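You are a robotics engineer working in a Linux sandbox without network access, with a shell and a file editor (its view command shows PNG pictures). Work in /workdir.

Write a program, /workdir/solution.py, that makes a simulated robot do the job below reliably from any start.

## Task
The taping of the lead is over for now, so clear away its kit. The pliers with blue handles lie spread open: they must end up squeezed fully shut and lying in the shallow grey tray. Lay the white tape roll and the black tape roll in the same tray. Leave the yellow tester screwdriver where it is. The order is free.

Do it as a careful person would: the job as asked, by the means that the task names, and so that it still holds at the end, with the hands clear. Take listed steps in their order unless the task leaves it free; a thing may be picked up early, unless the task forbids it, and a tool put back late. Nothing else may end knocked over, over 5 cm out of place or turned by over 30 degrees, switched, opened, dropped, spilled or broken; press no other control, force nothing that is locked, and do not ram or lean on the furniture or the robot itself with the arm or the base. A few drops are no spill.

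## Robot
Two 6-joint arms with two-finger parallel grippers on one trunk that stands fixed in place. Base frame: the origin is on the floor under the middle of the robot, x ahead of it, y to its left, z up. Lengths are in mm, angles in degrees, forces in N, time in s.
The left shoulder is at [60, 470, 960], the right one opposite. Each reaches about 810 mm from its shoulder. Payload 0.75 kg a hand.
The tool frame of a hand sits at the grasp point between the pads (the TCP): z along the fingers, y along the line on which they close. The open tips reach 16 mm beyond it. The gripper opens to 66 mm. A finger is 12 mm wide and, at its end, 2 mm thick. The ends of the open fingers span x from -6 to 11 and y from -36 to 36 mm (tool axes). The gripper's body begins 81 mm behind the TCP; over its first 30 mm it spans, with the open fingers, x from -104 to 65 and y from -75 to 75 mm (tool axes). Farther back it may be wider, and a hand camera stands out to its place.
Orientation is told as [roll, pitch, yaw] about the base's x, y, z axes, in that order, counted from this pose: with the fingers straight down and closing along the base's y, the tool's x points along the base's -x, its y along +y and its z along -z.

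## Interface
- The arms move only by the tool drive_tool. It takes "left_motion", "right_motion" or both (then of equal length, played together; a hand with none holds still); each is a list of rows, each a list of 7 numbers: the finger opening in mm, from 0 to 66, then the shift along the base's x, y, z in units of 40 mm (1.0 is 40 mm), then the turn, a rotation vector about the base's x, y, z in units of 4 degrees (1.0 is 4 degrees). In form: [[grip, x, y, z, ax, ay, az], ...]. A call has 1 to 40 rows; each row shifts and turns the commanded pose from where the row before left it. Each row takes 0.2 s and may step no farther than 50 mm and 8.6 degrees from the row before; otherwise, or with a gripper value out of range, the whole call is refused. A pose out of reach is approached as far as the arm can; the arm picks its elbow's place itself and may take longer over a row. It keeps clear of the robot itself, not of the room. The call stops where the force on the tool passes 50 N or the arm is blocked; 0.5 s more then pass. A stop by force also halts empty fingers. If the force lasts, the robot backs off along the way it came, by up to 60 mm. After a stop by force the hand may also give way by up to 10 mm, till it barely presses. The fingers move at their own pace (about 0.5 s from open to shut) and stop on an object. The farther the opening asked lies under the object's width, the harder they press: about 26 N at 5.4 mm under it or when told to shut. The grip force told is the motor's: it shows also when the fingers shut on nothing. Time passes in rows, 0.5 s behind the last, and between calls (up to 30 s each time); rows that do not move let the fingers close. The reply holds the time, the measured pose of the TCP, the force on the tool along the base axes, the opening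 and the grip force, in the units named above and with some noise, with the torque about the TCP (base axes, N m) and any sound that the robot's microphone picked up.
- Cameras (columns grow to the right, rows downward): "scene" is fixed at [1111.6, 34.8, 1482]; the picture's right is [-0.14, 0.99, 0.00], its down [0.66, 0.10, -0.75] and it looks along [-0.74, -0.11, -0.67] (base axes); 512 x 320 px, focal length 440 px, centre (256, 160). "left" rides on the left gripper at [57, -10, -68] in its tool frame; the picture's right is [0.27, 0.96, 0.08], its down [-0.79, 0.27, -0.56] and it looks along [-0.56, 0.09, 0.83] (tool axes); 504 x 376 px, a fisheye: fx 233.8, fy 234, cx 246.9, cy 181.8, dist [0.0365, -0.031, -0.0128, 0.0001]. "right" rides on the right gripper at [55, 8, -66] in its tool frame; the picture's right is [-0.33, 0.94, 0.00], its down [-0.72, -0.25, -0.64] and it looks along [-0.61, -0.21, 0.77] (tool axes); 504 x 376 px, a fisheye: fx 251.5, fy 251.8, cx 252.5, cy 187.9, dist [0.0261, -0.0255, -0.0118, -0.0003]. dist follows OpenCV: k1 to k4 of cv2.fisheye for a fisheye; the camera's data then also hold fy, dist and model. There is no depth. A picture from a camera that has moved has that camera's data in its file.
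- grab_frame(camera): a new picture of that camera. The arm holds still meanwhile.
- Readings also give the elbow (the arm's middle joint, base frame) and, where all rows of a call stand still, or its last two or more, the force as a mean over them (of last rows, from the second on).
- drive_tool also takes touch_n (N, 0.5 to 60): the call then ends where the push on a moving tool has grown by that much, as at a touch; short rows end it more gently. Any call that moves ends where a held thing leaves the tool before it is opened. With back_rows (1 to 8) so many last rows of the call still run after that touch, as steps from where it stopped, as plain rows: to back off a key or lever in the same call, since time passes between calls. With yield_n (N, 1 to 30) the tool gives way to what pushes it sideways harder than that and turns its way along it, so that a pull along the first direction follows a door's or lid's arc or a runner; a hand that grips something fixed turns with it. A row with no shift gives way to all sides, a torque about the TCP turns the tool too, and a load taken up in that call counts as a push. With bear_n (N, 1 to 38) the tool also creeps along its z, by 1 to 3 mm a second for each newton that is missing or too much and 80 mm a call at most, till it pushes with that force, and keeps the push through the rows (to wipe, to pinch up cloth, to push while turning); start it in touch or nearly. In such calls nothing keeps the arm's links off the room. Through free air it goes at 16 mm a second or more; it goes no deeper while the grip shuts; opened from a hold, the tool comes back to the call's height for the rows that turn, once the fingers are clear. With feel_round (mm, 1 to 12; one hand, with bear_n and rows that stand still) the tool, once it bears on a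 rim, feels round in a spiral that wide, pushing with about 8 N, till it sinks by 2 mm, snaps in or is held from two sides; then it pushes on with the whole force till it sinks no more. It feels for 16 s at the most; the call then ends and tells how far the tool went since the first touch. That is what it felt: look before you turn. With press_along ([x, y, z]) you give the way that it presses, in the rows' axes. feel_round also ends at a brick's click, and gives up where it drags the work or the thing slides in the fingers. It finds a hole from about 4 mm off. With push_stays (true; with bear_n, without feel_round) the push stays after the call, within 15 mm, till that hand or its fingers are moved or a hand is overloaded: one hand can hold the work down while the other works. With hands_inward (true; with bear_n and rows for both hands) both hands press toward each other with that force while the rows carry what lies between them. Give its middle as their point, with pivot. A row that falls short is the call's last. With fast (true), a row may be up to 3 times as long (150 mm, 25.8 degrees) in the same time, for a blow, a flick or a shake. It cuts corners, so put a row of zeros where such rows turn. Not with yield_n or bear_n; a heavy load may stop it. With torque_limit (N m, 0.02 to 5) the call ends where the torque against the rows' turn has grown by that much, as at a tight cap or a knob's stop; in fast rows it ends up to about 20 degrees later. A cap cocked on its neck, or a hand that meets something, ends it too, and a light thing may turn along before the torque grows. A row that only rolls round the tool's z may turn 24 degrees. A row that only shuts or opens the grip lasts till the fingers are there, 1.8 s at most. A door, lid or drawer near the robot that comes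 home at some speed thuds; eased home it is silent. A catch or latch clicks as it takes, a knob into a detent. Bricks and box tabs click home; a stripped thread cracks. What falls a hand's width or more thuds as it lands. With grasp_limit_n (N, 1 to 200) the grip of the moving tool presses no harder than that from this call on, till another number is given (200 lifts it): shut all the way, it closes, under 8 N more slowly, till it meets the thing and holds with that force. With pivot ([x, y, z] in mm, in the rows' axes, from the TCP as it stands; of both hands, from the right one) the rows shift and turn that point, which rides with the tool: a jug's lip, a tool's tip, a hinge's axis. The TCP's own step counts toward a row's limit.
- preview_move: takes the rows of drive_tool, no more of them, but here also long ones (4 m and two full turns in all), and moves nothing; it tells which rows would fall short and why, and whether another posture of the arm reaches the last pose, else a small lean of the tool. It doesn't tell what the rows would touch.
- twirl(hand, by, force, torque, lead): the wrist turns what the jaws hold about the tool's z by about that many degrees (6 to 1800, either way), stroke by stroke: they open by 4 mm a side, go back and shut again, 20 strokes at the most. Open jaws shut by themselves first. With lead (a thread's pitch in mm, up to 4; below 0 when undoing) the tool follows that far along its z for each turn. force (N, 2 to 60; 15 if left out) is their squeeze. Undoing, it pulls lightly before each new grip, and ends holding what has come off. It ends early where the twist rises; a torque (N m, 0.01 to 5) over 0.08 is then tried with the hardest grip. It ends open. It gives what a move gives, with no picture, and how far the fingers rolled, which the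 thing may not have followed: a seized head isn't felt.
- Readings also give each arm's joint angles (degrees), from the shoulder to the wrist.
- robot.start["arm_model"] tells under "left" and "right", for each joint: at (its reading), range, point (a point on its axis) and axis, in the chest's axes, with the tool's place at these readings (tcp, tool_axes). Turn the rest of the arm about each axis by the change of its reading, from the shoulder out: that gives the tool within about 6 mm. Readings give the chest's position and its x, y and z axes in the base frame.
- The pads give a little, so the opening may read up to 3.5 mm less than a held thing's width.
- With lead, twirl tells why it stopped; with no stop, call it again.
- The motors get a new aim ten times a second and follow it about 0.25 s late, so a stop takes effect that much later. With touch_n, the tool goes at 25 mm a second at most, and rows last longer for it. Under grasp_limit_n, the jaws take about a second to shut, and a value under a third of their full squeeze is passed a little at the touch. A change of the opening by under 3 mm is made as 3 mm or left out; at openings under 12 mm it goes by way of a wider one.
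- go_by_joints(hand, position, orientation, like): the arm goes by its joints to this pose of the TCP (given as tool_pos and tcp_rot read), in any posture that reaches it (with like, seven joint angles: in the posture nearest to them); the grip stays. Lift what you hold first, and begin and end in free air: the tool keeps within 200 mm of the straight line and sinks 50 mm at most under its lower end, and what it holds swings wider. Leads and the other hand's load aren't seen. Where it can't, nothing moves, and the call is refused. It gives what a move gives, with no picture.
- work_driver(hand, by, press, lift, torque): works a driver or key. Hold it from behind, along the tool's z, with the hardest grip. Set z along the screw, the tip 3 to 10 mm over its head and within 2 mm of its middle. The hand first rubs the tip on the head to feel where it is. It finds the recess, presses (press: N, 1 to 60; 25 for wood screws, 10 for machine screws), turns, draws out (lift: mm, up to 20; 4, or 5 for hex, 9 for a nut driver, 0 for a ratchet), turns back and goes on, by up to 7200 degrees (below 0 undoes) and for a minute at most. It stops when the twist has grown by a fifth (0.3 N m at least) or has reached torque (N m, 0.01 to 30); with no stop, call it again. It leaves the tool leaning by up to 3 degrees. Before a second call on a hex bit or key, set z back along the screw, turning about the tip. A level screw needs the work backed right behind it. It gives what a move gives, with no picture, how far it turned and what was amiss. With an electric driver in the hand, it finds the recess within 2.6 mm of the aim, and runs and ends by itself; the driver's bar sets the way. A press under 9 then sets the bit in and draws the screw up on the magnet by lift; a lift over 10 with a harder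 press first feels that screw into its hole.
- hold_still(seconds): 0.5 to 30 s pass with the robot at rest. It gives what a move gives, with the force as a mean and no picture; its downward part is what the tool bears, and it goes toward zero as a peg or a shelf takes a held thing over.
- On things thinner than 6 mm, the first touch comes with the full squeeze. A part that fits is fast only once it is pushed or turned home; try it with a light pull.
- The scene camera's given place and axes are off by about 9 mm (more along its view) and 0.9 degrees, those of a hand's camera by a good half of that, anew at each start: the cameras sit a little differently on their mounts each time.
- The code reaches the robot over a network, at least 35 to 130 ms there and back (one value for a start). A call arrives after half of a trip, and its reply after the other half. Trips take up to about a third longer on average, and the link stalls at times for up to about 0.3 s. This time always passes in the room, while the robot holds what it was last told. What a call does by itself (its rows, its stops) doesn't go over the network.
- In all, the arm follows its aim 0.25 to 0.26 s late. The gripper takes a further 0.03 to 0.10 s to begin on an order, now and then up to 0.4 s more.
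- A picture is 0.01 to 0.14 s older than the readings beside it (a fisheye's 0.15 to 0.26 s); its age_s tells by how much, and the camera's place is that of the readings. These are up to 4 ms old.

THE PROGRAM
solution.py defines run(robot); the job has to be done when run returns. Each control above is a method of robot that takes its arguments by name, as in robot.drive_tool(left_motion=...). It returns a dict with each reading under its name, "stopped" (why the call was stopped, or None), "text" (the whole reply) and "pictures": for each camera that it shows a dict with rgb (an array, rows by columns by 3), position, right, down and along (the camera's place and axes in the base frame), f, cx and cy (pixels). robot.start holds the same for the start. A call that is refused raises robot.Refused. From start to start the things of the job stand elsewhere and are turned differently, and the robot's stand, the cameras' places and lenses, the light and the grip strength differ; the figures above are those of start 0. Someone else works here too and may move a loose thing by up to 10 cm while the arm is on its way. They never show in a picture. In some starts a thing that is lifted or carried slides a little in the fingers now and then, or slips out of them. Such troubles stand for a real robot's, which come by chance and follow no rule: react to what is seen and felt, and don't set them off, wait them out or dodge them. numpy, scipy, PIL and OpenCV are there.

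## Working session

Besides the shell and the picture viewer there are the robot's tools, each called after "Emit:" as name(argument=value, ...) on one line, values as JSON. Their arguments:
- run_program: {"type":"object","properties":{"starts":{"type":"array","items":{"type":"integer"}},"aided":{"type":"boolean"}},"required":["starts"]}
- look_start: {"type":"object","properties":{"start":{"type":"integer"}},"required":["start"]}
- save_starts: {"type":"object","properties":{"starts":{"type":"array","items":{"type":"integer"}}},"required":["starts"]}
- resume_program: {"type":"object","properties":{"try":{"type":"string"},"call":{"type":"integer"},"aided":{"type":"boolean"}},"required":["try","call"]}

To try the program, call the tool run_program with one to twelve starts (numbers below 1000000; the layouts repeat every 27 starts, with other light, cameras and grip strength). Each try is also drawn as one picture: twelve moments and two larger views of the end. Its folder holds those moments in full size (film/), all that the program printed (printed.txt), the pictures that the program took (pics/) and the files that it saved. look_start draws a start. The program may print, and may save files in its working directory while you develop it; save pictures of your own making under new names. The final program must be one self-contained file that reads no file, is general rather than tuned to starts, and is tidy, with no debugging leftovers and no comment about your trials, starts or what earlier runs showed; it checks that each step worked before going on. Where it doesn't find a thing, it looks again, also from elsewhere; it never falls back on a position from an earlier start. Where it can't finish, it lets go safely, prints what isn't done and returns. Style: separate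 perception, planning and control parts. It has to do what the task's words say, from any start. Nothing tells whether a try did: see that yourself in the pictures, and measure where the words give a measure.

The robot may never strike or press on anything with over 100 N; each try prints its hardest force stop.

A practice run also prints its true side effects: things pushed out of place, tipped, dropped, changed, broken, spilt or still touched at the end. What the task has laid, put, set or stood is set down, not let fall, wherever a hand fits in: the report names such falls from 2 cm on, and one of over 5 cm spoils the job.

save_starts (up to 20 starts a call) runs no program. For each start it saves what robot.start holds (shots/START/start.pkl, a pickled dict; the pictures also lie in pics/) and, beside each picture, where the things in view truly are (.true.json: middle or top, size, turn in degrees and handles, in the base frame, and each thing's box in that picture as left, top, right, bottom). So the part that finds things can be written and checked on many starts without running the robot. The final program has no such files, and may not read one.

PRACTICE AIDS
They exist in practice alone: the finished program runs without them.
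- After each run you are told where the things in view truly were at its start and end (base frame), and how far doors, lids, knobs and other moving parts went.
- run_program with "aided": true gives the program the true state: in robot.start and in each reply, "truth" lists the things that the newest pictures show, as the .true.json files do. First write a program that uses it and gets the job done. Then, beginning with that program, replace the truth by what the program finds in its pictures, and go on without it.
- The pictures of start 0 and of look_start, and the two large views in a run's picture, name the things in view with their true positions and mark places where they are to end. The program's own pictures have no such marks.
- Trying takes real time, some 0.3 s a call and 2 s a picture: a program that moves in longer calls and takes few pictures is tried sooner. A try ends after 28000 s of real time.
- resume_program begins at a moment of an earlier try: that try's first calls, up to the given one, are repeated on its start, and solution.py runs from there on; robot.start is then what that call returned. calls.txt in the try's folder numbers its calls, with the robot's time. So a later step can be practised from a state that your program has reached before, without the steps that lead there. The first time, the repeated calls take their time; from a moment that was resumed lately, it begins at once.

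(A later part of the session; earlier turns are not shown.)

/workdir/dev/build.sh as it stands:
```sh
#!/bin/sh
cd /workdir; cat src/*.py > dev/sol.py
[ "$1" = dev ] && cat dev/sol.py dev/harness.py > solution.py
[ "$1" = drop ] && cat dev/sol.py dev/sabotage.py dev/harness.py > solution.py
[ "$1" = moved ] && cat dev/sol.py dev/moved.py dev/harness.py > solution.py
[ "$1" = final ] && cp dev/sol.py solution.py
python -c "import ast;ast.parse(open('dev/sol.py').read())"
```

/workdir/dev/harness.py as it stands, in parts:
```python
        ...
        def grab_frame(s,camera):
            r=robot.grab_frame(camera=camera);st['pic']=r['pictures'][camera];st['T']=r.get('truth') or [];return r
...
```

Emit:
run_program(starts=[110013,183014,256007,329011,402026,475011,548025,621003,694019,767008,840022,913018], aided=false)

```text
start 110013: the program ran to its end; ended at 279 s after 219 calls; force stops 0; side effects: none; picture: runs/028_start110013/film.png
truly, at the start (base frame, mm): pliers handle middle [651.0, 379.0, 767.0], turned to 25.0 degrees (shut 0.0, open 32.0); combination pliers middle [696.0, 361.0, 768.0], turned 63.0 degrees; bench tray top [551.0, 563.0, 763.0], turned -57.0 degrees; insulating tape roll middle [399.0, 647.0, 769.0], turned 137.0 degrees; insulating tape roll middle [491.0, 815.0, 769.0], turned 152.0 degrees; bench tray middle [551.0, 563.0, 771.0], turned -57.0 degrees
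truly, at the end (base frame, mm): pliers handle middle [548.0, 574.0, 770.0], turned to 0.0 degrees (shut 0.0, open 32.0); combination pliers middle [539.0, 551.0, 771.0], turned -1.0 degrees; bench tray top [550.0, 566.0, 763.0], turned -57.0 degrees; insulating tape roll middle [583.0, 638.0, 772.0], turned 100.0 degrees; insulating tape roll middle [513.0, 493.0, 772.0], turned 145.0 degrees; bench tray middle [550.0, 566.0, 771.0], turned -57.0 degrees
truly, parts that move: pliers handle turns from 0 (shut) to 32 (open) degrees: 25 at the start, -0 to 25 on the way, 0 at the end; top parts chest drawer slides from 0 (shut) to 474 (open) mm: 0 at the start, 0 to 0 on the way, 0 at the end; socket one switch turns from -22 (shut) to 22 (open) degrees: -22 at the start, -22 to -22 on the way, -22 at the end; second parts chest drawer slides from 0 (shut) to 474 (open) mm: 0 at the start, 0 to 0 on the way, 0 at the end; socket two switch turns from -22 (shut) to 22 (open) degrees: -22 at the start, -22 to -22 on the way, -22 at the end; third parts chest drawer slides from 0 (shut) to 474 (open) mm: 0 at the start, 0 to 0 on the way, 0 at the end; bulb holder switch turns from -22 (shut) to 22 (open) degrees: -22 at the start, -22 to -22 on the way, -22 at the end
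The shut pliers and both rolls lie in the tray.

start 183014: the program ran to its end; ended at 295 s after 240 calls; force stops 0; side effects: none; picture: runs/028_start183014/film.png
truly, at the start (base frame, mm): pliers handle middle [680.0, 466.0, 770.0], turned to 25.0 degrees (shut 0.0, open 32.0); combination pliers middle [719.0, 434.0, 770.0], turned 47.0 degrees; bench tray top [528.0, 637.0, 765.0], turned -52.0 degrees; insulating tape roll middle [411.0, 755.0, 771.0], turned -29.0 degrees; insulating tape roll middle [400.0, 844.0, 771.0], turned -15.0 degrees; bench tray middle [528.0, 637.0, 774.0], turned -52.0 degrees
truly, at the end (base frame, mm): pliers handle middle [504.0, 680.0, 773.0], turned to 0.1 degrees (shut 0.0, open 32.0); combination pliers middle [502.0, 656.0, 773.0], turned 17.0 degrees; bench tray top [529.0, 635.0, 765.0], turned -53.0 degrees; insulating tape roll middle [475.0, 585.0, 775.0], turned -67.0 degrees; insulating tape roll middle [545.0, 587.0, 775.0], turned -73.0 degrees; bench tray middle [529.0, 635.0, 774.0], turned -53.0 degrees
truly, parts that move: pliers handle turns from 0 (shut) to 32 (open) degrees: 25 at the start, -0 to 25 on the way, 0.1 at the end; top parts chest drawer slides from 0 (shut) to 485 (open) mm: 0 at the start, 0 to 0 on the way, 0 at the end; second parts chest drawer slides from 0 (shut) to 485 (open) mm: 0 at the start, 0 to 0 on the way, 0 at the end; socket one switch turns from -22 (shut) to 22 (open) degrees: -22 at the start, -22 to -22 on the way, -22 at the end; third parts chest drawer slides from 0 (shut) to 485 (open) mm: 0 at the start, 0 to 0 on the way, 0 at the end; socket two switch turns from -22 (shut) to 22 (open) degrees: -22 at the start, -22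 to -22 on the way, -22 at the end; bulb holder switch turns from -22 (shut) to 22 (open) degrees: -22 at the start, -22 to -22 on the way, -22 at the end
pliers: no firm grip
The shut pliers and both rolls lie in the tray.

start 256007: the program ran to its end; ended at 303 s after 213 calls; force stops 0; side effects: none; picture: runs/028_start256007/film.png
truly, at the start (base frame, mm): pliers handle middle [509.0, -286.0, 721.0], turned to 25.0 degrees (shut 0.0, open 32.0); combination pliers middle [510.0, -331.0, 721.0], turned -2.0 degrees; bench tray top [413.0, -157.0, 717.0], turned -100.0 degrees; insulating tape roll middle [276.0, 8.0, 722.0], turned 61.0 degrees; insulating tape roll middle [450.0, 166.0, 722.0], turned -4.0 degrees; bench tray middle [413.0, -157.0, 725.0], turned -100.0 degrees; light bulb middle [591.0, 56.0, 740.0], turned -126.0 degrees; socket one switch middle [537.0, 241.0, 777.0], turned to -22.0 degrees (shut -22.0, open 22.0); hand lamp holder middle [634.0, 18.0, 733.0], turned -126.0 degrees
truly, at the end (base frame, mm): pliers handle middle [409.0, -147.0, 724.0], turned to 0.0 degrees (shut 0.0, open 32.0); combination pliers middle [413.0, -169.0, 724.0], turned 29.0 degrees; bench tray top [413.0, -154.0, 717.0], turned -100.0 degrees; insulating tape roll middle [450.0, -211.0, 725.0], turned 153.0 degrees; insulating tape roll middle [371.0, -100.0, 725.0], turned -158.0 degrees; battery tester slider middle [350.0, 496.0, 739.0], slid to -0.0 (shut 0.0, open 12.0); battery tester middle [375.0, 527.0, 726.0], turned -93.0 degrees; bulb holder switch middle [545.0, 414.0, 777.0], turned to -22.0 degrees (shut -22.0, open 22.0); main breaker middle [584.0, 513.0, 781.0], turned to 32.0 degrees (shut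 -32.0, open 32.0); blackened bulb middle [615.0, 410.0, 835.0], turned -93.0 degrees; socket two switch middle [540.0, 322.0, 777.0], turned to -22.0 degrees (shut -22.0, open 22.0); bench tray middle [413.0, -154.0, 725.0], turned -100.0 degrees; socket one switch middle [537.0, 241.0, 777.0], turned to -22.0 degrees (shut -22.0, open 22.0)
truly, parts that move: pliers handle turns from 0 (shut) to 32 (open) degrees: 25 at the start, -0 to 25 on the way, 0 at the end; socket one switch turns from -22 (shut) to 22 (open) degrees: -22 at the start, -22 to -22 on the way, -22 at the end; battery tester slider slides from 0 (shut) to 12 (open) mm: -0 at the start, -0 to -0 on the way, -0 at the end; bulb holder switch turns from -22 (shut) to 22 (open) degrees: -22 at the start, -22 to -22 on the way, -22 at the end; main breaker turns from -32 (shut) to 32 (open) degrees: 32 at the start, 32 to 32 on the way, 32 at the end; socket two switch turns from -22 (shut) to 22 (open) degrees: -22 at the start, -22 to -22 on the way, -22 at the end
The shut pliers and both rolls lie in the tray.

start 329011: the program ran to its end; ended at 287 s after 210 calls; force stops 2, the hardest at 52 N; side effects: none; picture: runs/028_start329011/film.png
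truly, at the start (base frame, mm): pliers handle middle [339.0, -298.0, 704.0], turned to 25.0 degrees (shut 0.0, open 32.0); combination pliers middle [296.0, -311.0, 704.0], turned -78.0 degrees; bench tray top [378.0, 77.0, 700.0], turned -107.0 degrees; insulating tape roll middle [353.0, 252.0, 705.0], turned -136.0 degrees; insulating tape roll middle [387.0, 324.0, 705.0], turned -86.0 degrees; bench tray middle [378.0, 77.0, 708.0], turned -107.0 degrees; light bulb middle [609.0, 187.0, 723.0], turned -130.0 degrees; hand lamp holder middle [650.0, 146.0, 716.0], turned -130.0 degrees
truly, at the end (base frame, mm): pliers handle middle [375.0, 70.0, 707.0], turned to 0.0 degrees (shut 0.0, open 32.0); combination pliers middle [372.0, 48.0, 707.0], turned 12.0 degrees; bench tray top [386.0, 79.0, 700.0], turned -109.0 degrees; insulating tape roll middle [374.0, 156.0, 708.0], turned 29.0 degrees; insulating tape roll middle [324.0, 112.0, 708.0], turned -74.0 degrees
truly, parts that move: pliers handle turns from 0 (shut) to 32 (open) degrees: 25 at the start, -0 to 25 on the way, 0 at the end; socket one switch turns from -22 (shut) to 22 (open) degrees: -22 at the start, -22 to -22 on the way, -22 at the end; socket two switch turns from -22 (shut) to 22 (open) degrees: -22 at the start, -22 to -22 on the way, -22 at the end; bulb holder switch turns from -22 (shut) to 22 (open) degrees: -22 at the start, -22 to -22 on the way, -22 at the end; battery tester slider slides from 0 (shut) to 12 (open) mm: 0 at the start, 0 to 0 on the way, 0 at the end; main breaker turns from -32 (shut) to 32 (open) degrees: 32 at the start, 32 to 32 on the way, 32 at the end
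right arm: stopped in row 11 (right hand): the force on the tool passed its limit at 50 N (the readings are from after the stop); the commanded pose is now the measured one
right arm: stopped in row 1 (right hand): the force on the tool passed its limit at 52 N (the readings are from after the stop); the commanded pose is now the measured one
The shut pliers and both rolls lie in the tray.

start 402026: the program ran to its end; ended at 267 s after 187 calls; force stops 0; side effects: none; picture: runs/028_start402026/film.png
truly, at the start (base frame, mm): pliers handle middle [355.0, -293.0, 774.0], turned to 25.0 degrees (shut 0.0, open 32.0); combination pliers middle [310.0, -314.0, 774.0], turned -70.0 degrees; bench tray top [536.0, -34.0, 769.0], turned 82.0 degrees; insulating tape roll middle [325.0, 106.0, 775.0], turned -66.0 degrees; insulating tape roll middle [408.0, 268.0, 775.0], turned -135.0 degrees; bench tray middle [536.0, -34.0, 778.0], turned 82.0 degrees; light bulb middle [702.0, 162.0, 795.0], turned -129.0 degrees
truly, at the end (base frame, mm): pliers handle middle [530.0, -55.0, 777.0], turned to 0.0 degrees (shut 0.0, open 32.0); combination pliers middle [528.0, -79.0, 777.0], turned 14.0 degrees; bench tray top [536.0, -34.0, 769.0], turned 82.0 degrees; insulating tape roll middle [465.0, 26.0, 778.0], turned 118.0 degrees; insulating tape roll middle [528.0, 6.0, 778.0], turned -85.0 degrees; battery tester slider middle [459.0, 662.0, 793.0], slid to 0.0 (shut 0.0, open 13.0); battery tester middle [488.0, 695.0, 779.0], turned -95.0 degrees
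truly, parts that move: pliers handle turns from 0 (shut) to 32 (open) degrees: 25 at the start, -0 to 25 on the way, 0 at the end; battery tester slider slides from 0 (shut) to 13 (open) mm: 0 at the start, 0 to 0 on the way, 0 at the end; bulb holder switch turns from -22 (shut) to 22 (open) degrees: -22 at the start, -22 to -22 on the way, -22 at the end; socket one switch turns from -22 (shut) to 22 (open) degrees: -22 at the start, -22 to -22 on the way, -22 at the end; socket two switch turns from -22 (shut) to 22 (open) degrees: -22 at the start, -22 to -22 on the way, -22 at the end
The shut pliers and both rolls lie in the tray.

start 475011: the program ran to its end; ended at 233 s after 173 calls; force stops 0; side effects: none; picture: runs/028_start475011/film.png
truly, at the start (base frame, mm): pliers handle middle [602.0, -244.0, 791.0], turned to 25.0 degrees (shut 0.0, open 32.0); combination pliers middle [565.0, -278.0, 791.0], turned -51.0 degrees; bench tray top [527.0, 1.0, 787.0], turned -86.0 degrees; insulating tape roll middle [440.0, 181.0, 792.0], turned 19.0 degrees; insulating tape roll middle [465.0, 289.0, 792.0], turned -108.0 degrees; bench tray middle [527.0, 1.0, 795.0], turned -86.0 degrees
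truly, at the end (base frame, mm): pliers handle middle [524.0, -8.0, 794.0], turned to 0.0 degrees (shut 0.0, open 32.0); combination pliers middle [530.0, -32.0, 795.0], turned 33.0 degrees; bench tray top [527.0, 1.0, 787.0], turned -86.0 degrees; insulating tape roll middle [443.0, 41.0, 796.0], turned 83.0 degrees; insulating tape roll middle [524.0, 57.0, 796.0], turned -148.0 degrees; battery tester slider middle [389.0, 706.0, 810.0], slid to -0.0 (shut 0.0, open 13.0); battery tester middle [410.0, 745.0, 797.0], turned -83.0 degrees; socket two switch middle [629.0, 549.0, 853.0], turned to -22.0 degrees (shut -22.0, open 22.0); socket one switch middle [640.0, 459.0, 853.0], turned to -22.0 degrees (shut -22.0, open 22.0)
truly, parts that move: pliers handle turns from 0 (shut) to 32 (open) degrees: 25 at the start, -0 to 25 on the way, 0 at the end; battery tester slider slides from 0 (shut) to 13 (open) mm: -0 at the start, -0 to -0 on the way, -0 at the end; socket two switch turns from -22 (shut) to 22 (open) degrees: -22 at the start, -22 to -22 on the way, -22 at the end; socket one switch turns from -22 (shut) to 22 (open) degrees: -22 at the start, -22 to -22 on the way, -22 at the end; second parts chest drawer slides from 0 (shut) to 487 (open) mm: 0 at the start, 0 to 0 on the way, 0 at the end; bulb holder switch turns from -22 (shut) to 22 (open) degrees: -22 at the start, -22 to -22 on the way, -22 at the end
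The shut pliers and both rolls lie in the tray.

start 548025: the program ran to its end; ended at 242 s after 180 calls; force stops 0; side effects: none; picture: runs/028_start548025/film.png
truly, at the start (base frame, mm): pliers handle middle [409.0, -848.0, 770.0], turned to 25.0 degrees (shut 0.0, open 32.0); combination pliers middle [388.0, -892.0, 771.0], turned -30.0 degrees; bench tray top [574.0, -644.0, 766.0], turned -129.0 degrees; insulating tape roll middle [705.0, -381.0, 772.0], turned -94.0 degrees; insulating tape roll middle [767.0, -465.0, 772.0], turned -64.0 degrees; bench tray middle [574.0, -644.0, 774.0], turned -129.0 degrees
truly, at the end (base frame, mm): pliers handle middle [605.0, -619.0, 773.0], turned to 0.0 degrees (shut 0.0, open 32.0); combination pliers middle [581.0, -622.0, 774.0], turned -64.0 degrees; bench tray top [573.0, -645.0, 766.0], turned -129.0 degrees; insulating tape roll middle [540.0, -675.0, 775.0], turned -99.0 degrees; insulating tape roll middle [508.0, -605.0, 775.0], turned 34.0 degrees; bench tray middle [573.0, -645.0, 774.0], turned -129.0 degrees
truly, parts that move: pliers handle turns from 0 (shut) to 32 (open) degrees: 25 at the start, -0 to 25 on the way, 0 at the end; top parts chest drawer slides from 0 (shut) to 479 (open) mm: 0 at the start, 0 to 0 on the way, 0 at the end; second parts chest drawer slides from 0 (shut) to 479 (open) mm: 0 at the start, 0 to 0 on the way, 0 at the end; socket one switch turns from -22 (shut) to 22 (open) degrees: -22 at the start, -22 to -22 on the way, -22 at the end; socket two switch turns from -22 (shut) to 22 (open) degrees: -22 at the start, -22 to -22 on the way, -22 at the end; bulb holder switch turns from -22 (shut) to 22 (open) degrees: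 -22 at the start, -22 to -22 on the way, -22 at the end; battery tester slider slides from 0 (shut) to 13 (open) mm: 0 at the start, 0 to 0 on the way, 0 at the end; third parts chest drawer slides from 0 (shut) to 479 (open) mm: 0 at the start, 0 to 0 on the way, 0 at the end
The shut pliers and both rolls lie in the tray.

start 621003: the program ran to its end; ended at 285 s after 197 calls; force stops 0; side effects: none; picture: runs/028_start621003/film.png
truly, at the start (base frame, mm): pliers handle middle [369.0, -440.0, 862.0], turned to 25.0 degrees (shut 0.0, open 32.0); combination pliers middle [322.0, -424.0, 862.0], turned -113.0 degrees; bench tray top [502.0, -140.0, 858.0], turned -88.0 degrees; insulating tape roll middle [288.0, 18.0, 863.0], turned -128.0 degrees; insulating tape roll middle [457.0, 184.0, 863.0], turned 29.0 degrees; battery tester slider middle [379.0, 563.0, 884.0], slid to 0.0 (shut 0.0, open 13.0); battery tester middle [407.0, 597.0, 869.0], turned -93.0 degrees; bulb holder switch middle [593.0, 469.0, 930.0], turned to -22.0 degrees (shut -22.0, open 22.0); socket two switch middle [587.0, 368.0, 930.0], turned to -22.0 degrees (shut -22.0, open 22.0); blackened bulb middle [671.0, 464.0, 994.0], turned -93.0 degrees; socket one switch middle [581.0, 278.0, 930.0], turned to -22.0 degrees (shut -22.0, open 22.0); main breaker middle [638.0, 578.0, 934.0], turned to 32.0 degrees (shut -32.0, open 32.0); bench tray middle [502.0, -140.0, 866.0], turned -88.0 degrees; top tool chest drawer middle [538.0, 488.0, 657.0], slid to 0.0 (shut 0.0, open 484.0)
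truly, at the end (base frame, mm): pliers handle middle [487.0, -127.0, 865.0], turned to 0.0 degrees (shut 0.0, open 32.0); combination pliers middle [495.0, -150.0, 865.0], turned 37.0 degrees; bench tray top [506.0, -140.0, 858.0], turned -87.0 degrees; insulating tape roll middle [526.0, -199.0, 867.0], turned -55.0 degrees; insulating tape roll middle [449.0, -94.0, 867.0], turned -111.0 degrees; battery tester slider middle [379.0, 563.0, 884.0], slid to 0.0 (shut 0.0, open 13.0); battery tester middle [407.0, 597.0, 869.0], turned -93.0 degrees; bulb holder switch middle [593.0, 469.0, 930.0], turned to -22.0 degrees (shut -22.0, open 22.0); socket two switch middle [587.0, 368.0, 930.0], turned to -22.0 degrees (shut -22.0, open 22.0); blackened bulb middle [671.0, 464.0, 994.0], turned -93.0 degrees; main breaker middle [638.0, 578.0, 934.0], turned to 32.0 degrees (shut -32.0, open 32.0); socket one switch middle [581.0, 278.0, 930.0], turned to -22.0 degrees (shut -22.0, open 22.0)
truly, parts that move: pliers handle turns from 0 (shut) to 32 (open) degrees: 25 at the start, -0 to 25 on the way, 0 at the end; battery tester slider slides from 0 (shut) to 13 (open) mm: 0 at the start, 0 to 0 on the way, 0 at the end; bulb holder switch turns from -22 (shut) to 22 (open) degrees: -22 at the start, -22 to -22 on the way, -22 at the end; socket two switch turns from -22 (shut) to 22 (open) degrees: -22 at the start, -22 to -22 on the way, -22 at the end; socket one switch turns from -22 (shut) to 22 (open) degrees: -22 at the start, -22 to -22 on the way, -22 at the end; main breaker turns from -32 (shut) to 32 (open) degrees: 32 at the start, 32 to 32 on the way, 32 at the end; top tool chest drawer slides from 0 (shut) to 484 (open) mm: 0 at the start, 0 to 0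 on the way, 0 at the end; top parts chest drawer slides from 0 (shut) to 484 (open) mm: 0 at the start, 0 to 0 on the way, 0 at the end
black roll: no longer where it was seen
The shut pliers and both rolls lie in the tray.

start 694019: the program ran to its end; ended at 289 s after 192 calls; force stops 0; side effects: none; picture: runs/028_start694019/film.png
truly, at the start (base frame, mm): pliers handle middle [522.0, -340.0, 751.0], turned to 25.0 degrees (shut 0.0, open 32.0); combination pliers middle [479.0, -335.0, 752.0], turned -100.0 degrees; bench tray top [433.0, -101.0, 748.0], turned 99.0 degrees; insulating tape roll middle [311.0, 128.0, 753.0], turned 164.0 degrees; insulating tape roll middle [410.0, 186.0, 753.0], turned -79.0 degrees; bench tray middle [433.0, -101.0, 755.0], turned 99.0 degrees; light bulb middle [575.0, 87.0, 770.0], turned -124.0 degrees; socket one switch middle [516.0, 264.0, 810.0], turned to -22.0 degrees (shut -22.0, open 22.0); hand lamp holder middle [618.0, 52.0, 763.0], turned -124.0 degrees
truly, at the end (base frame, mm): pliers handle middle [427.0, -92.0, 754.0], turned to 0.0 degrees (shut 0.0, open 32.0); combination pliers middle [435.0, -112.0, 754.0], turned 43.0 degrees; bench tray top [429.0, -102.0, 748.0], turned 99.0 degrees; insulating tape roll middle [482.0, -132.0, 755.0], turned 178.0 degrees; insulating tape roll middle [378.0, -70.0, 755.0], turned -146.0 degrees; battery tester slider middle [327.0, 505.0, 770.0], slid to 0.0 (shut 0.0, open 12.0); battery tester middle [350.0, 536.0, 757.0], turned -91.0 degrees; bulb holder switch middle [518.0, 432.0, 810.0], turned to -22.0 degrees (shut -22.0, open 22.0); blackened bulb middle [586.0, 431.0, 867.0], turned -91.0 degrees; socket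 two switch middle [517.0, 343.0, 810.0], turned to -22.0 degrees (shut -22.0, open 22.0); socket one switch middle [516.0, 264.0, 810.0], turned to -22.0 degrees (shut -22.0, open 22.0)
truly, parts that move: pliers handle turns from 0 (shut) to 32 (open) degrees: 25 at the start, -0 to 25 on the way, 0 at the end; socket one switch turns from -22 (shut) to 22 (open) degrees: -22 at the start, -22 to -22 on the way, -22 at the end; battery tester slider slides from 0 (shut) to 12 (open) mm: 0 at the start, 0 to 0 on the way, 0 at the end; bulb holder switch turns from -22 (shut) to 22 (open) degrees: -22 at the start, -22 to -22 on the way, -22 at the end; socket two switch turns from -22 (shut) to 22 (open) degrees: -22 at the start, -22 to -22 on the way, -22 at the end; main breaker turns from -32 (shut) to 32 (open) degrees: 32 at the start, 32 to 32 on the way, 32 at the end
The shut pliers and both rolls lie in the tray.

start 767008: the program ran to its end; ended at 240 s after 178 calls; force stops 0; side effects: none; picture: runs/028_start767008/film.png
truly, at the start (base frame, mm): pliers handle middle [532.0, -301.0, 698.0], turned to 25.0 degrees (shut 0.0, open 32.0); combination pliers middle [498.0, -273.0, 699.0], turned -134.0 degrees; bench tray top [381.0, -74.0, 694.0], turned -95.0 degrees; insulating tape roll middle [347.0, 155.0, 700.0], turned -41.0 degrees; insulating tape roll middle [457.0, 100.0, 700.0], turned -133.0 degrees; bench tray middle [381.0, -74.0, 702.0], turned -95.0 degrees; light bulb middle [569.0, 138.0, 717.0], turned -120.0 degrees; hand lamp holder middle [615.0, 105.0, 710.0], turned -120.0 degrees; socket one switch middle [496.0, 313.0, 753.0], turned to -22.0 degrees (shut -22.0, open 22.0); socket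 two switch middle [491.0, 393.0, 753.0], turned to -22.0 degrees (shut -22.0, open 22.0); hand lamp lead middle [753.0, -33.0, 696.0]
truly, at the end (base frame, mm): pliers handle middle [381.0, -77.0, 701.0], turned to 0.0 degrees (shut 0.0, open 32.0); combination pliers middle [382.0, -98.0, 701.0], turned 24.0 degrees; bench tray top [382.0, -73.0, 694.0], turned -94.0 degrees; insulating tape roll middle [389.0, -26.0, 702.0], turned -59.0 degrees; insulating tape roll middle [322.0, -35.0, 702.0], turned -128.0 degrees; battery tester slider middle [285.0, 543.0, 715.0], slid to 0.0 (shut 0.0, open 12.0); battery tester middle [306.0, 576.0, 703.0], turned -86.0 degrees; blackened bulb middle [555.0, 487.0, 810.0], turned -86.0 degrees
truly, parts that move: pliers handle turns from 0 (shut) to 32 (open) degrees: 25 at the start, -0 to 25 on the way, 0 at the end; socket one switch turns from -22 (shut) to 22 (open) degrees: -22 at the start, -22 to -22 on the way, -22 at the end; socket two switch turns from -22 (shut) to 22 (open) degrees: -22 at the start, -22 to -22 on the way, -22 at the end; bulb holder switch turns from -22 (shut) to 22 (open) degrees: -22 at the start, -22 to -22 on the way, -22 at the end; main breaker turns from -32 (shut) to 32 (open) degrees: 32 at the start, 32 to 32 on the way, 32 at the end; battery tester slider slides from 0 (shut) to 12 (open) mm: 0 at the start, 0 to 0 on the way, 0 at the end
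The shut pliers and both rolls lie in the tray.

start 840022: the program ran to its end; ended at 232 s after 172 calls; force stops 0; side effects: none; picture: runs/028_start840022/film.png
truly, at the start (base frame, mm): pliers handle middle [294.0, -334.0, 828.0], turned to 25.0 degrees (shut 0.0, open 32.0); combination pliers middle [322.0, -295.0, 828.0], turned 139.0 degrees; bench tray top [418.0, -67.0, 824.0], turned -87.0 degrees; insulating tape roll middle [447.0, 163.0, 829.0], turned 9.0 degrees; insulating tape roll middle [440.0, 296.0, 829.0], turned -55.0 degrees; bench tray middle [418.0, -67.0, 832.0], turned -87.0 degrees; light bulb middle [645.0, 142.0, 848.0], turned -126.0 degrees; socket one switch middle [587.0, 342.0, 893.0], turned to -22.0 degrees (shut -22.0, open 22.0); hand lamp holder middle [692.0, 101.0, 841.0], turned -126.0 degrees
truly, at the end (base frame, mm): pliers handle middle [417.0, -83.0, 831.0], turned to 0.0 degrees (shut 0.0, open 32.0); combination pliers middle [420.0, -107.0, 831.0], turned 27.0 degrees; bench tray top [412.0, -70.0, 824.0], turned -86.0 degrees; insulating tape roll middle [352.0, -21.0, 832.0], turned -7.0 degrees; insulating tape roll middle [430.0, -17.0, 832.0], turned -67.0 degrees; socket one switch middle [587.0, 342.0, 893.0], turned to -22.0 degrees (shut -22.0, open 22.0)
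truly, parts that move: pliers handle turns from 0 (shut) to 32 (open) degrees: 25 at the start, -0 to 25 on the way, 0 at the end; socket one switch turns from -22 (shut) to 22 (open) degrees: -22 at the start, -22 to -22 on the way, -22 at the end; battery tester slider slides from 0 (shut) to 13 (open) mm: 0 at the start, 0 to 0 on the way, 0 at the end; bulb holder switch turns from -22 (shut) to 22 (open) degrees: -22 at the start, -22 to -22 on the way, -22 at the end; main breaker turns from -32 (shut) to 32 (open) degrees: 32 at the start, 32 to 32 on the way, 32 at the end; socket two switch turns from -22 (shut) to 22 (open) degrees: -22 at the start, -22 to -22 on the way, -22 at the end
The shut pliers and both rolls lie in the tray.

start 913018: the program ran to its end; ended at 260 s after 184 calls; force stops 0; side effects: none; picture: runs/028_start913018/film.png
truly, at the start (base frame, mm): pliers handle middle [394.0, -144.0, 787.0], turned to 25.0 degrees (shut 0.0, open 32.0); combination pliers middle [350.0, -132.0, 787.0], turned -110.0 degrees; bench tray top [382.0, 105.0, 783.0], turned -97.0 degrees; insulating tape roll middle [400.0, 276.0, 788.0], turned 41.0 degrees; insulating tape roll middle [380.0, 361.0, 788.0], turned 61.0 degrees; bench tray middle [382.0, 105.0, 791.0], turned -97.0 degrees; light bulb middle [576.0, 324.0, 806.0], turned -122.0 degrees; hand lamp holder middle [622.0, 289.0, 799.0], turned -122.0 degrees; socket one switch middle [509.0, 505.0, 849.0], turned to -22.0 degrees (shut -22.0, open 22.0)
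truly, at the end (base frame, mm): pliers handle middle [366.0, 103.0, 790.0], turned to 0.0 degrees (shut 0.0, open 32.0); combination pliers middle [369.0, 81.0, 790.0], turned 28.0 degrees; bench tray top [382.0, 106.0, 783.0], turned -97.0 degrees; insulating tape roll middle [427.0, 51.0, 791.0], turned -86.0 degrees; insulating tape roll middle [324.0, 138.0, 791.0], turned -10.0 degrees; socket one switch middle [509.0, 505.0, 849.0], turned to -22.0 degrees (shut -22.0, open 22.0); battery tester middle [327.0, 780.0, 793.0], turned -89.0 degrees; light bulb middle [576.0, 324.0, 806.0], turned -122.0 degrees
truly, parts that move: pliers handle turns from 0 (shut) to 32 (open) degrees: 25 at the start, -0 to 25 on the way, 0 at the end; socket one switch turns from -22 (shut) to 22 (open) degrees: -22 at the start, -22 to -22 on the way, -22 at the end; socket two switch turns from -22 (shut) to 22 (open) degrees: -22 at the start, -22 to -22 on the way, -22 at the end; main breaker turns from -32 (shut) to 32 (open) degrees: 32 at the start, 32 to 32 on the way, 32 at the end; battery tester slider slides from 0 (shut) to 12 (open) mm: 0 at the start, 0 to 0 on the way, 0 at the end; bulb holder switch turns from -22 (shut) to 22 (open) degrees: -22 at the start, -22 to -22 on the way, -22 at the end
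The shut pliers and both rolls lie in the tray.
```

```bash
cd /workdir && cp -r src dev/bak/src_028 && ls runs/028_start329011 runs/028_start329011/pics | head -90; grep -n -i "stop" runs/028_start329011/calls.txt | cut -c1-300; head -5 runs/028_start329011/calls.txt | cut -c1-300
```

```text
runs/028_start329011:
calls.txt
film
film.png
pics
printed.txt
solution.py

runs/028_start329011/pics:
000_left.json
000_left.png
000_right.json
000_right.png
000_scene.json
000_scene.png
004_left.json
004_left.png
007_left.json
007_left.png
011_right.json
011_right.png
014_right.json
014_right.png
018_right.json
018_right.png
020_right.json
020_right.png
023_right.json
023_right.png
047_right.json
047_right.png
050_right.json
050_right.png
054_right.json
054_right.png
058_right.json
058_right.png
073_right.json
073_right.png
076_right.json
076_right.png
077_scene.json
077_scene.png
080_right.json
080_right.png
081_scene.json
081_scene.png
084_right.json
084_right.png
085_scene.json
085_scene.png
088_right.json
088_right.png
113_right.json
113_right.png
115_right.json
115_right.png
119_left.json
119_left.png
122_left.json
122_left.png
126_left.json
126_left.png
129_left.json
129_left.png
148_left.json
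148_left.png
149_scene.json
149_scene.png
151_left.json
151_left.png
152_scene.json
152_scene.png
155_left.json
155_left.png
177_left.json
177_left.png
179_left.json
179_left.png
182_left.json
182_left.png
184_left.json
184_left.png
187_left.json
187_left.png
190_left.json
190_left.png
209_left.json
209_left.png
210_scene.json
1 6.5 s drive_tool
2 9.9 s drive_tool
3 10.0 s grab_frame
4 12.1 s drive_tool
5 12.2 s grab_frame
```

View /workdir/runs/028_start329011/film.png

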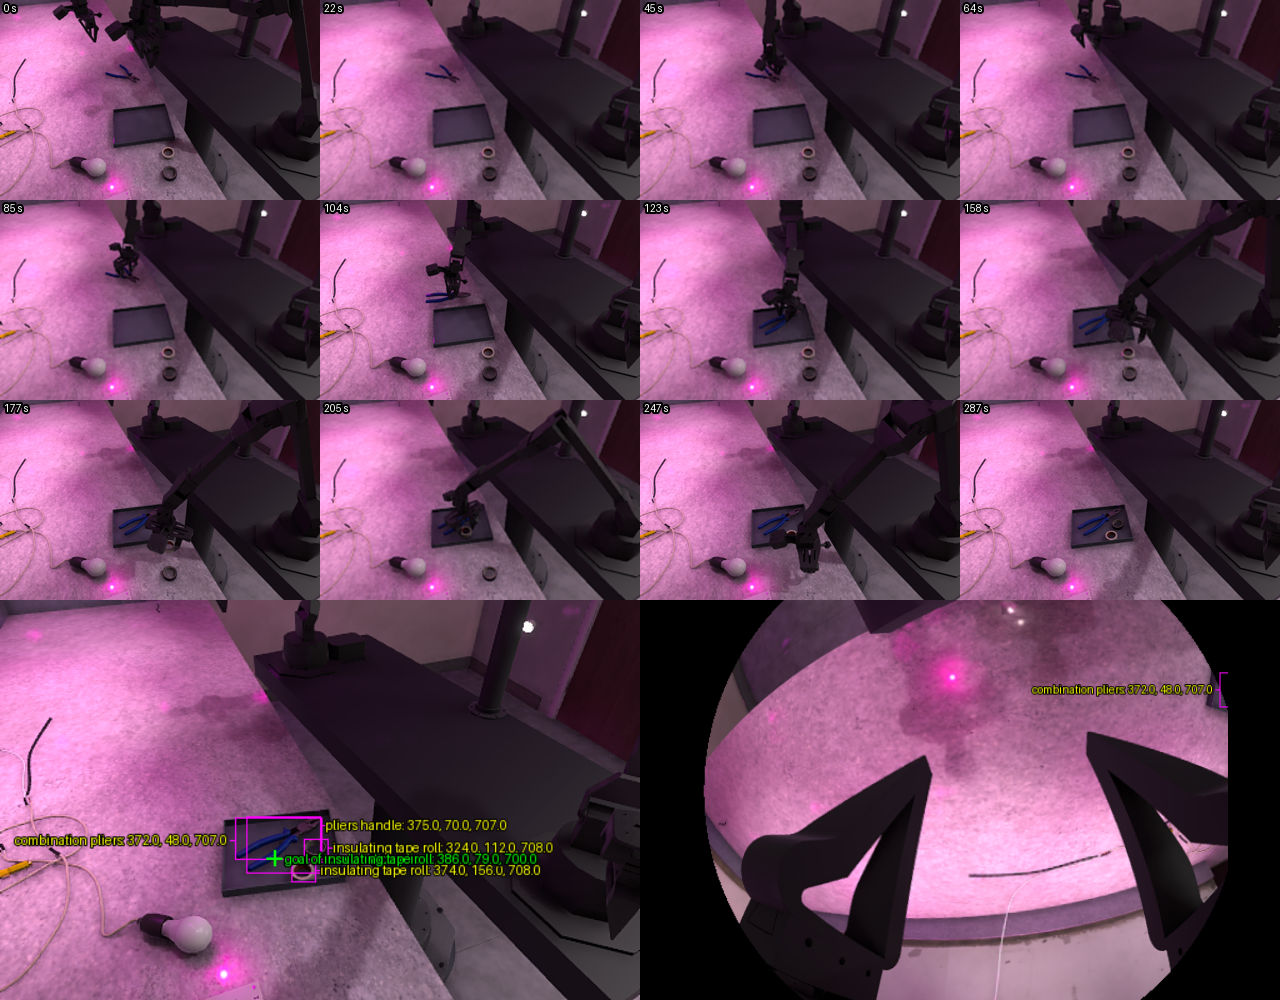

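```bash
cd /workdir && sed -n 20,120p runs/028_start329011/calls.txt | awk '{printf "%s:%s%s ", $1,$2,substr($4,1,1)}'; dev/build.sh dev; cat dev/lg.sh dev/raw.sh
```

```text
20:40.2d 21:41.0d 22:41.7d 23:42.5d 24:43.3d 25:44.1d 26:44.9d 27:45.6d 28:46.4d 29:47.2d 30:47.9d 31:49.3d 32:52.1d 33:53.1d 34:54.5d 35:56.9d 36:58.8d 37:61.2d 38:61.3g 39:64.1d 40:64.2g 41:74.4d 42:76.3d 43:76.4g 44:78.7d 45:79.7d 46:79.8g 47:81.0d 48:81.8d 49:82.6d 50:83.3d 51:84.1d 52:84.9d 53:85.7d 54:86.5d 55:87.3d 56:88.1d 57:88.9d 58:90.2d 59:90.3g 60:92.4d 61:93.5d 62:93.6g 63:94.1g 64:97.6d 65:98.6d 66:98.6g 67:99.2g 68:102.6d 69:103.6d 70:103.7g 71:104.2g 72:107.8d 73:108.8d 74:108.9g 75:110.4d 76:111.6d 77:112.6d 78:113.3d 79:114.1d 80:114.9d 81:115.7d 82:116.5d 83:117.2d 84:118.0d 85:118.8d 86:119.5d 87:120.3d 88:121.1d 89:121.9d 90:122.6d 91:124.0d 92:126.2d 93:128.1d 94:130.8d 95:130.9g 96:132.9d 97:133.0g 98:141.5d 99:146.3d 100:146.3g 101:149.7d 102:149.8g 103:156.2d 104:158.2d 105:158.2g 106:160.6d 107:161.6d 108:161.8g 109:163.1d 110:163.8d 111:164.6d 112:165.4d 113:166.2d 114:166.9d 115:167.7d 116:168.5d 117:169.3d 118:170.1d 119:170.8d 120:171.6d #!/bin/sh
# lg.sh RUN from to : condensed log
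awk -v a=${2:-0} -v b=${3:-99999} '$1>=a && $1<=b' /workdir/runs/$1/log.txt | grep -v '      \.' | grep -v 'fit_tray' | sed -e 's/ l\[0. 0.\]//g' -e 's/\([0-9]\)\.0\([],t ]\)/\1\2/g' -e 's/ [0-9.]*s$//' -e 's/  */ /g' | cut -c1-${W:-200}
#!/bin/sh
awk -v a=${2:-0} -v b=${3:-99999} '$1>=a && $1<=b' /workdir/runs/$1/log.txt | grep -v 'fit_tray' | sed -e 's/ l\[0. 0.\]//g' -e 's/\([0-9]\)\.0\([],t ]\)/\1\2/g' -e 's/ [0-9.]*s$//' -e 's/  */ /g' -e 's/,//g' | cut -c1-${W:-140}
```

Emit:
run_program(starts=[329011,183014,621003], aided=true)

```text
start 329011: the program ran to its end; ended at 255 s after 190 calls; force stops 0; side effects: none; picture: runs/029_start329011/film.png
truly, at the start (base frame, mm): pliers handle middle [339.0, -298.0, 704.0], turned to 25.0 degrees (shut 0.0, open 32.0); combination pliers middle [296.0, -311.0, 704.0], turned -78.0 degrees; bench tray top [378.0, 77.0, 700.0], turned -107.0 degrees; insulating tape roll middle [353.0, 252.0, 705.0], turned -136.0 degrees; insulating tape roll middle [387.0, 324.0, 705.0], turned -86.0 degrees; bench tray middle [378.0, 77.0, 708.0], turned -107.0 degrees; light bulb middle [609.0, 187.0, 723.0], turned -130.0 degrees; hand lamp holder middle [650.0, 146.0, 716.0], turned -130.0 degrees
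truly, at the end (base frame, mm): pliers handle middle [357.0, 81.0, 707.0], turned to 0.2 degrees (shut 0.0, open 32.0); combination pliers middle [357.0, 58.0, 707.0], turned 22.0 degrees; bench tray top [374.0, 80.0, 700.0], turned -108.0 degrees; insulating tape roll middle [415.0, 19.0, 708.0], turned 116.0 degrees; insulating tape roll middle [342.0, 127.0, 708.0], turned -114.0 degrees
truly, parts that move: pliers handle turns from 0 (shut) to 32 (open) degrees: 25 at the start, -0 to 25 on the way, 0.2 at the end; socket one switch turns from -22 (shut) to 22 (open) degrees: -22 at the start, -22 to -22 on the way, -22 at the end; socket two switch turns from -22 (shut) to 22 (open) degrees: -22 at the start, -22 to -22 on the way, -22 at the end; bulb holder switch turns from -22 (shut) to 22 (open) degrees: -22 at the start, -22 to -22 on the way, -22 at the end; battery tester slider slides from 0 (shut) to 12 (open) mm: 0 at the start, 0 to 0 on the way, 0 at the end; main breaker turns from -32 (shut) to 32 (open) degrees: 32 at the start, 32 to 32 on the way, 32 at the end
The shut pliers and both rolls lie in the tray.
t 254.6 looks 33

start 183014: the program ran to its end; ended at 260 s after 206 calls; force stops 0; side effects: none; picture: runs/029_start183014/film.png
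truly, at the start (base frame, mm): pliers handle middle [680.0, 466.0, 770.0], turned to 25.0 degrees (shut 0.0, open 32.0); combination pliers middle [719.0, 434.0, 770.0], turned 47.0 degrees; bench tray top [528.0, 637.0, 765.0], turned -52.0 degrees; insulating tape roll middle [411.0, 755.0, 771.0], turned -29.0 degrees; insulating tape roll middle [400.0, 844.0, 771.0], turned -15.0 degrees; bench tray middle [528.0, 637.0, 774.0], turned -52.0 degrees
truly, at the end (base frame, mm): pliers handle middle [530.0, 644.0, 773.0], turned to 0.2 degrees (shut 0.0, open 32.0); combination pliers middle [527.0, 620.0, 773.0], turned 13.0 degrees; bench tray top [526.0, 639.0, 765.0], turned -53.0 degrees; insulating tape roll middle [514.0, 553.0, 775.0], turned -147.0 degrees; insulating tape roll middle [540.0, 710.0, 775.0], turned -88.0 degrees; bench tray middle [526.0, 639.0, 774.0], turned -53.0 degrees
truly, parts that move: pliers handle turns from 0 (shut) to 32 (open) degrees: 25 at the start, -0 to 25 on the way, 0.2 at the end; top parts chest drawer slides from 0 (shut) to 485 (open) mm: 0 at the start, 0 to 0 on the way, 0 at the end; second parts chest drawer slides from 0 (shut) to 485 (open) mm: 0 at the start, 0 to 0 on the way, 0 at the end; third parts chest drawer slides from 0 (shut) to 485 (open) mm: 0 at the start, 0 to 0 on the way, 0 at the end; socket one switch turns from -22 (shut) to 22 (open) degrees: -22 at the start, -22 to -22 on the way, -22 at the end; socket two switch turns from -22 (shut) to 22 (open) degrees: -22 at the start, -22 to -22 on the way, -22 at the end; bulb holder switch turns from -22 (shut) to 22 (open) degrees: -22 at the start, -22 to -22 on the way, -22 at the end
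The shut pliers and both rolls lie in the tray.
t 259.9 looks 34

start 621003: the program ran to its end; ended at 268 s after 189 calls; force stops 0; side effects: none; picture: runs/029_start621003/film.png
truly, at the start (base frame, mm): pliers handle middle [369.0, -440.0, 862.0], turned to 25.0 degrees (shut 0.0, open 32.0); combination pliers middle [322.0, -424.0, 862.0], turned -113.0 degrees; bench tray top [502.0, -140.0, 858.0], turned -88.0 degrees; insulating tape roll middle [288.0, 18.0, 863.0], turned -128.0 degrees; insulating tape roll middle [457.0, 184.0, 863.0], turned 29.0 degrees; battery tester slider middle [379.0, 563.0, 884.0], slid to 0.0 (shut 0.0, open 13.0); battery tester middle [407.0, 597.0, 869.0], turned -93.0 degrees; bulb holder switch middle [593.0, 469.0, 930.0], turned to -22.0 degrees (shut -22.0, open 22.0); socket two switch middle [587.0, 368.0, 930.0], turned to -22.0 degrees (shut -22.0, open 22.0); blackened bulb middle [671.0, 464.0, 994.0], turned -93.0 degrees; socket one switch middle [581.0, 278.0, 930.0], turned to -22.0 degrees (shut -22.0, open 22.0); main breaker middle [638.0, 578.0, 934.0], turned to 32.0 degrees (shut -32.0, open 32.0); bench tray middle [502.0, -140.0, 866.0], turned -88.0 degrees; top tool chest drawer middle [538.0, 488.0, 657.0], slid to 0.0 (shut 0.0, open 484.0)
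truly, at the end (base frame, mm): pliers handle middle [487.0, -127.0, 865.0], turned to 0.0 degrees (shut 0.0, open 32.0); combination pliers middle [494.0, -150.0, 865.0], turned 37.0 degrees; bench tray top [505.0, -140.0, 858.0], turned -87.0 degrees; insulating tape roll middle [533.0, -199.0, 867.0], turned -45.0 degrees; insulating tape roll middle [454.0, -92.0, 867.0], turned -115.0 degrees; battery tester slider middle [379.0, 563.0, 884.0], slid to 0.0 (shut 0.0, open 13.0); battery tester middle [407.0, 597.0, 869.0], turned -93.0 degrees; bulb holder switch middle [593.0, 469.0, 930.0], turned to -22.0 degrees (shut -22.0, open 22.0); socket two switch middle [587.0, 368.0, 930.0], turned to -22.0 degrees (shut -22.0, open 22.0); blackened bulb middle [671.0, 464.0, 994.0], turned -93.0 degrees; main breaker middle [638.0, 578.0, 934.0], turned to 32.0 degrees (shut -32.0, open 32.0); socket one switch middle [581.0, 278.0, 930.0], turned to -22.0 degrees (shut -22.0, open 22.0)
truly, parts that move: pliers handle turns from 0 (shut) to 32 (open) degrees: 25 at the start, -0 to 25 on the way, 0 at the end; battery tester slider slides from 0 (shut) to 13 (open) mm: 0 at the start, 0 to 0 on the way, 0 at the end; bulb holder switch turns from -22 (shut) to 22 (open) degrees: -22 at the start, -22 to -22 on the way, -22 at the end; socket two switch turns from -22 (shut) to 22 (open) degrees: -22 at the start, -22 to -22 on the way, -22 at the end; socket one switch turns from -22 (shut) to 22 (open) degrees: -22 at the start, -22 to -22 on the way, -22 at the end; main breaker turns from -32 (shut) to 32 (open) degrees: 32 at the start, 32 to 32 on the way, 32 at the end; top tool chest drawer slides from 0 (shut) to 484 (open) mm: 0 at the start, 0 to 0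 on the way, 0 at the end; top parts chest drawer slides from 0 (shut) to 484 (open) mm: 0 at the start, 0 to 0 on the way, 0 at the end
pliers: no longer where it was seen
The shut pliers and both rolls lie in the tray.
t 267.5 looks 38
```

```bash
cd /workdir && cat > solution.py <<'E'
def run(robot):
    d=robot.start
    print(d['stopped'], {k:d[k] for k in d if k.startswith('right_')})
    print([l for l in d['text'].split('\n') if 'sound' in l or 'heard' in l or 'back' in l])
    for c in ('right','scene'):
        r=robot.grab_frame(camera=c)
    print([(t['name'],t.get('centre'),t.get('yaw'),t.get('tilt')) for t in r['truth'] if 'pliers' in t['name']])
E
W=170 dev/raw.sh 029_start329011 18 62 | grep -v "fit_thing\|follow"
```

```text
 21.7 . l 27 [249.6 602.9 1031.1] [2.1 -2.3 34.6] [10.9 6 3.1] 65.9 
 24.4 . r 11 [289.4 -358.1 923.3] [0.4 0.8 25.7] [0.2 -1 7.2] 65.9 
 24.4 LOOK#2 right [ 289.4 -358.1 923.3] bench 696.4~5.3 [-1.2 1.2 1.9] 0.3s now25 pliers[296 -311 704]y-78t0 W[353 252 705]y-136t0 B[387 324 705]y-86t0
 24.4 find_thing pliers [ 312.4 -307.9 696.4] 150 -> (<pliers [ 307.6 -289.6 696.4] y295 s0.970 24.8 sc0.98> <pliers [ 307.6 -289.6 696.4] y295 s0.969 24.9 sc0.98> <plier
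 27.8 . r 7 [264.4 -281.7 866.3] [0.1 -1.7 41.1] [2.4 0.6 8.1] 65.9 
 27.8 LOOK#3 right [ 264.4 -281.7 866.3] bench 695.4~4.3 [-1.6 1. 2.1] 0.4s now25 pliers[296 -311 704]y-78t0 W[353 252 705]y-136t0 B[387 324 705]y-86t0 tray[378 77 708]y-
 27.8 locate pliers -> right
 27.8 grip_cost left -> inf
 27.8 grip_cost right -> 6.9
 27.8 grip_cost right -> 0.3
 27.8 grip_cost right -> 17
 27.8 grip_cost right -> 15.8
 27.8 grip_cost right -> 1.1
 27.8 grip_cost right -> 1.4
 27.8 plan_slide right -> <plan 7.1 right <hold [-44.9 -40.7 15.6] [90. 0. 10.]> py295 <pliers [ 341.8 -283.7 695.4] y260 s0.976 24.9 sc1.10> slide>
 27.8 find_thing white roll [378.2 81.7 695.4] 520 -> (<white roll [353.5 249.6 695.4] y0 s0.906 0 sc0.91> <white roll [450. -38.7 695.4] y0 s0.826 0 sc0.63> <white roll 
 27.8 find_thing black roll [378.2 81.7 695.4] 520 -> (<black roll [353.4 249.7 695.4] y0 s0.969 0 sc0.67> <black roll [388.6 323.2 695.4] y0 s0.918 0 sc0.61> <black roll
 27.8 plan_transfer left -> <plan inf left None py0 None to tray>
 27.8 plan_transfer right -> <plan 9.9 right <hold [ 0.3 0. 17.7] [ -0. 0. -30.]> py295 <pliers [350. 71.6 698.4] y22.8 s0.976 0 sc1.10> to tray>
 27.8 choose_transfer right pliers -> <plan 9.9 right <hold [ 0.3 0. 17.7] [ -0. 0. -30.]> py295 <pliers [350. 71.6 698.4] y22.8 s0.976 0 sc1.10> to tray>
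 37.5 . r 26 [298.3 -271 861.6] [1.5 -30.4 -67] [-4.5 -10.9 0.7] 65.9 
 39.3 . r 6 [298.7 -273.6 795.5] [1.6 -29.3 -67.9] [0 3.3 5.9] 65.9 
 39.3 LOOK#4 right [ 298.7 -273.6 795.5] bench 692.6~2.4 [-3.1 0.6 1.5] 0.5s now25 pliers[296 -311 704]y-78t0 W[353 252 705]y-136t0 B[387 324 705]y-86t0 tray[378 77 708]y
 41.7 . r 6 [295.4 -274.3 741] [2.2 -27.3 -67.7] [1 4.3 5.5] 65.9 
 41.7 LOOK#5 right [ 295.4 -274.3 741. ] bench 692.8~1.5 [-3. 0.4 1.6] 0.4s now25 pliers[296 -311 704]y-78t0 W[353 252 705]y-136t0 B[387 324 705]y-86t0 tray[378 77 708]y-
 43 . r 1 [296.4 -276.7 737.4] [2.2 -27.3 -67.6] [1.6 5 5.1] 65.9 
 43.8 . r 1 [296.6 -277.9 733.9] [2.1 -27.3 -67.6] [1.5 3.6 5.7] 65.9 
 44.6 . r 1 [298.2 -280.6 730.3] [2 -27.3 -67.5] [1 4.1 4.9] 65.9 
 45.3 . r 1 [299.2 -282.4 726.6] [1.9 -27.4 -67.4] [-0.2 2.2 5.8] 65.9 
 46.1 . r 1 [300.7 -283.8 723.9] [1.9 -27.4 -67.4] [0.6 4.1 5.5] 65.9 
 46.9 . r 1 [300.9 -284.8 719.7] [2 -27.3 -67.4] [2.2 4.2 5.2] 65.9 
 47.7 . r 1 [301.9 -286.2 716.8] [2.3 -27.7 -67.5] [1.6 4.7 5.2] 65.9 
 48.4 . r 1 [302.3 -288.1 714.4] [2.2 -27.7 -67.4] [2.6 5.2 4.6] 65.9 
 49.2 . r 1 [301.8 -288.7 712.7] [2.2 -27.7 -67.4] [1.1 5.4 8.8] 65.9 
 50 . r 1 [301.9 -288.7 712.6] [2.3 -27.7 -67.3] [-1 6.3 16.4] 65.9 
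 50.8 . r 1 [302 -288.8 712.5] [2.3 -27.7 -67.3] [-4.6 9 23] 65.9 
 51.5 . r 1 [301.8 -288.6 712.7] [2.2 -27.8 -67.1] [3 6.1 7.7] 65.9 
 51.5 lower right [ 302.8 -290.5 710.5] -> 2.2
 52.9 . r 3 [298.7 -290.7 712.4] [1.6 -27.9 -66.8] [-2.7 2.7 6.8] 40 
 52.9 LOOK#6 right [ 298.7 -290.7 712.4] bench 693.1~1 [-3. 0.4 1.5] 0.4s now-0 pliers[302 -306 704]y-69t0 W[353 252 705]y-136t0 B[387 324 705]y-86t0 tray[378 77 708]y-10
 52.9 grip pliers -> <pliers [ 299.5 -289.8 693.1] y291.5 s0.946 0 sc0.89>
 55 . r 5 [298.8 -291.8 740] [1.5 -28 -66.6] [6.9 8 -15.8] 40 
 56.2 . r 3 [298.6 -291.8 750.7] [1.4 -28 -66.9] [5.4 4 -14.8] 40 
 56.2 LOOK#7 right [ 298.6 -291.8 750.7] bench 693.2~1.6 [-3. 0.5 1.4] 0.3s now-0 pliers[301 -307 742]y-69t1 W[353 252 705]y-136t0 B[387 324 705]y-86t0 tray[378 77 708]y-
 56.2 SCENE#0 [19.9 8.2 0. ] <tray [378.2 81.7 693.2] y72.8 [188. 225.4] sc0.00 n3>
 56.2 renew_goal right -> <pliers [350. 71.6 699. ] y382.8 s0.976 0 sc1.10>
 60.9 . r 15 [350.5 -188.3 745.4] [2.5 -28.8 -36.5] [-5.2 -9.1 3.6] 40 
 62 . r 3 [351.5 -184.8 750.2] [2.6 -29.3 -37.2] [0.1 -4 -12.7] 40 
 62 LOOK#8 right [ 351.5 -184.8 750.2] bench 693.2~4.9 [-3. 0.5 1.4] 0.3s now-0 pliers[361 -201 741]y-39t1 W[353 252 705]y-136t0 B[387 324 705]y-86t0 tray[378 77 708]y-10
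 62 SCENE#1 [19.9 8.2 0. ] <tray [378.2 81.7 693.2] y72.8 [188. 225.4] sc0.00 n3>
 62 renew_goal right -> <pliers [350. 71.6 699. ] y382.8 s0.976 0 sc1.10>
```

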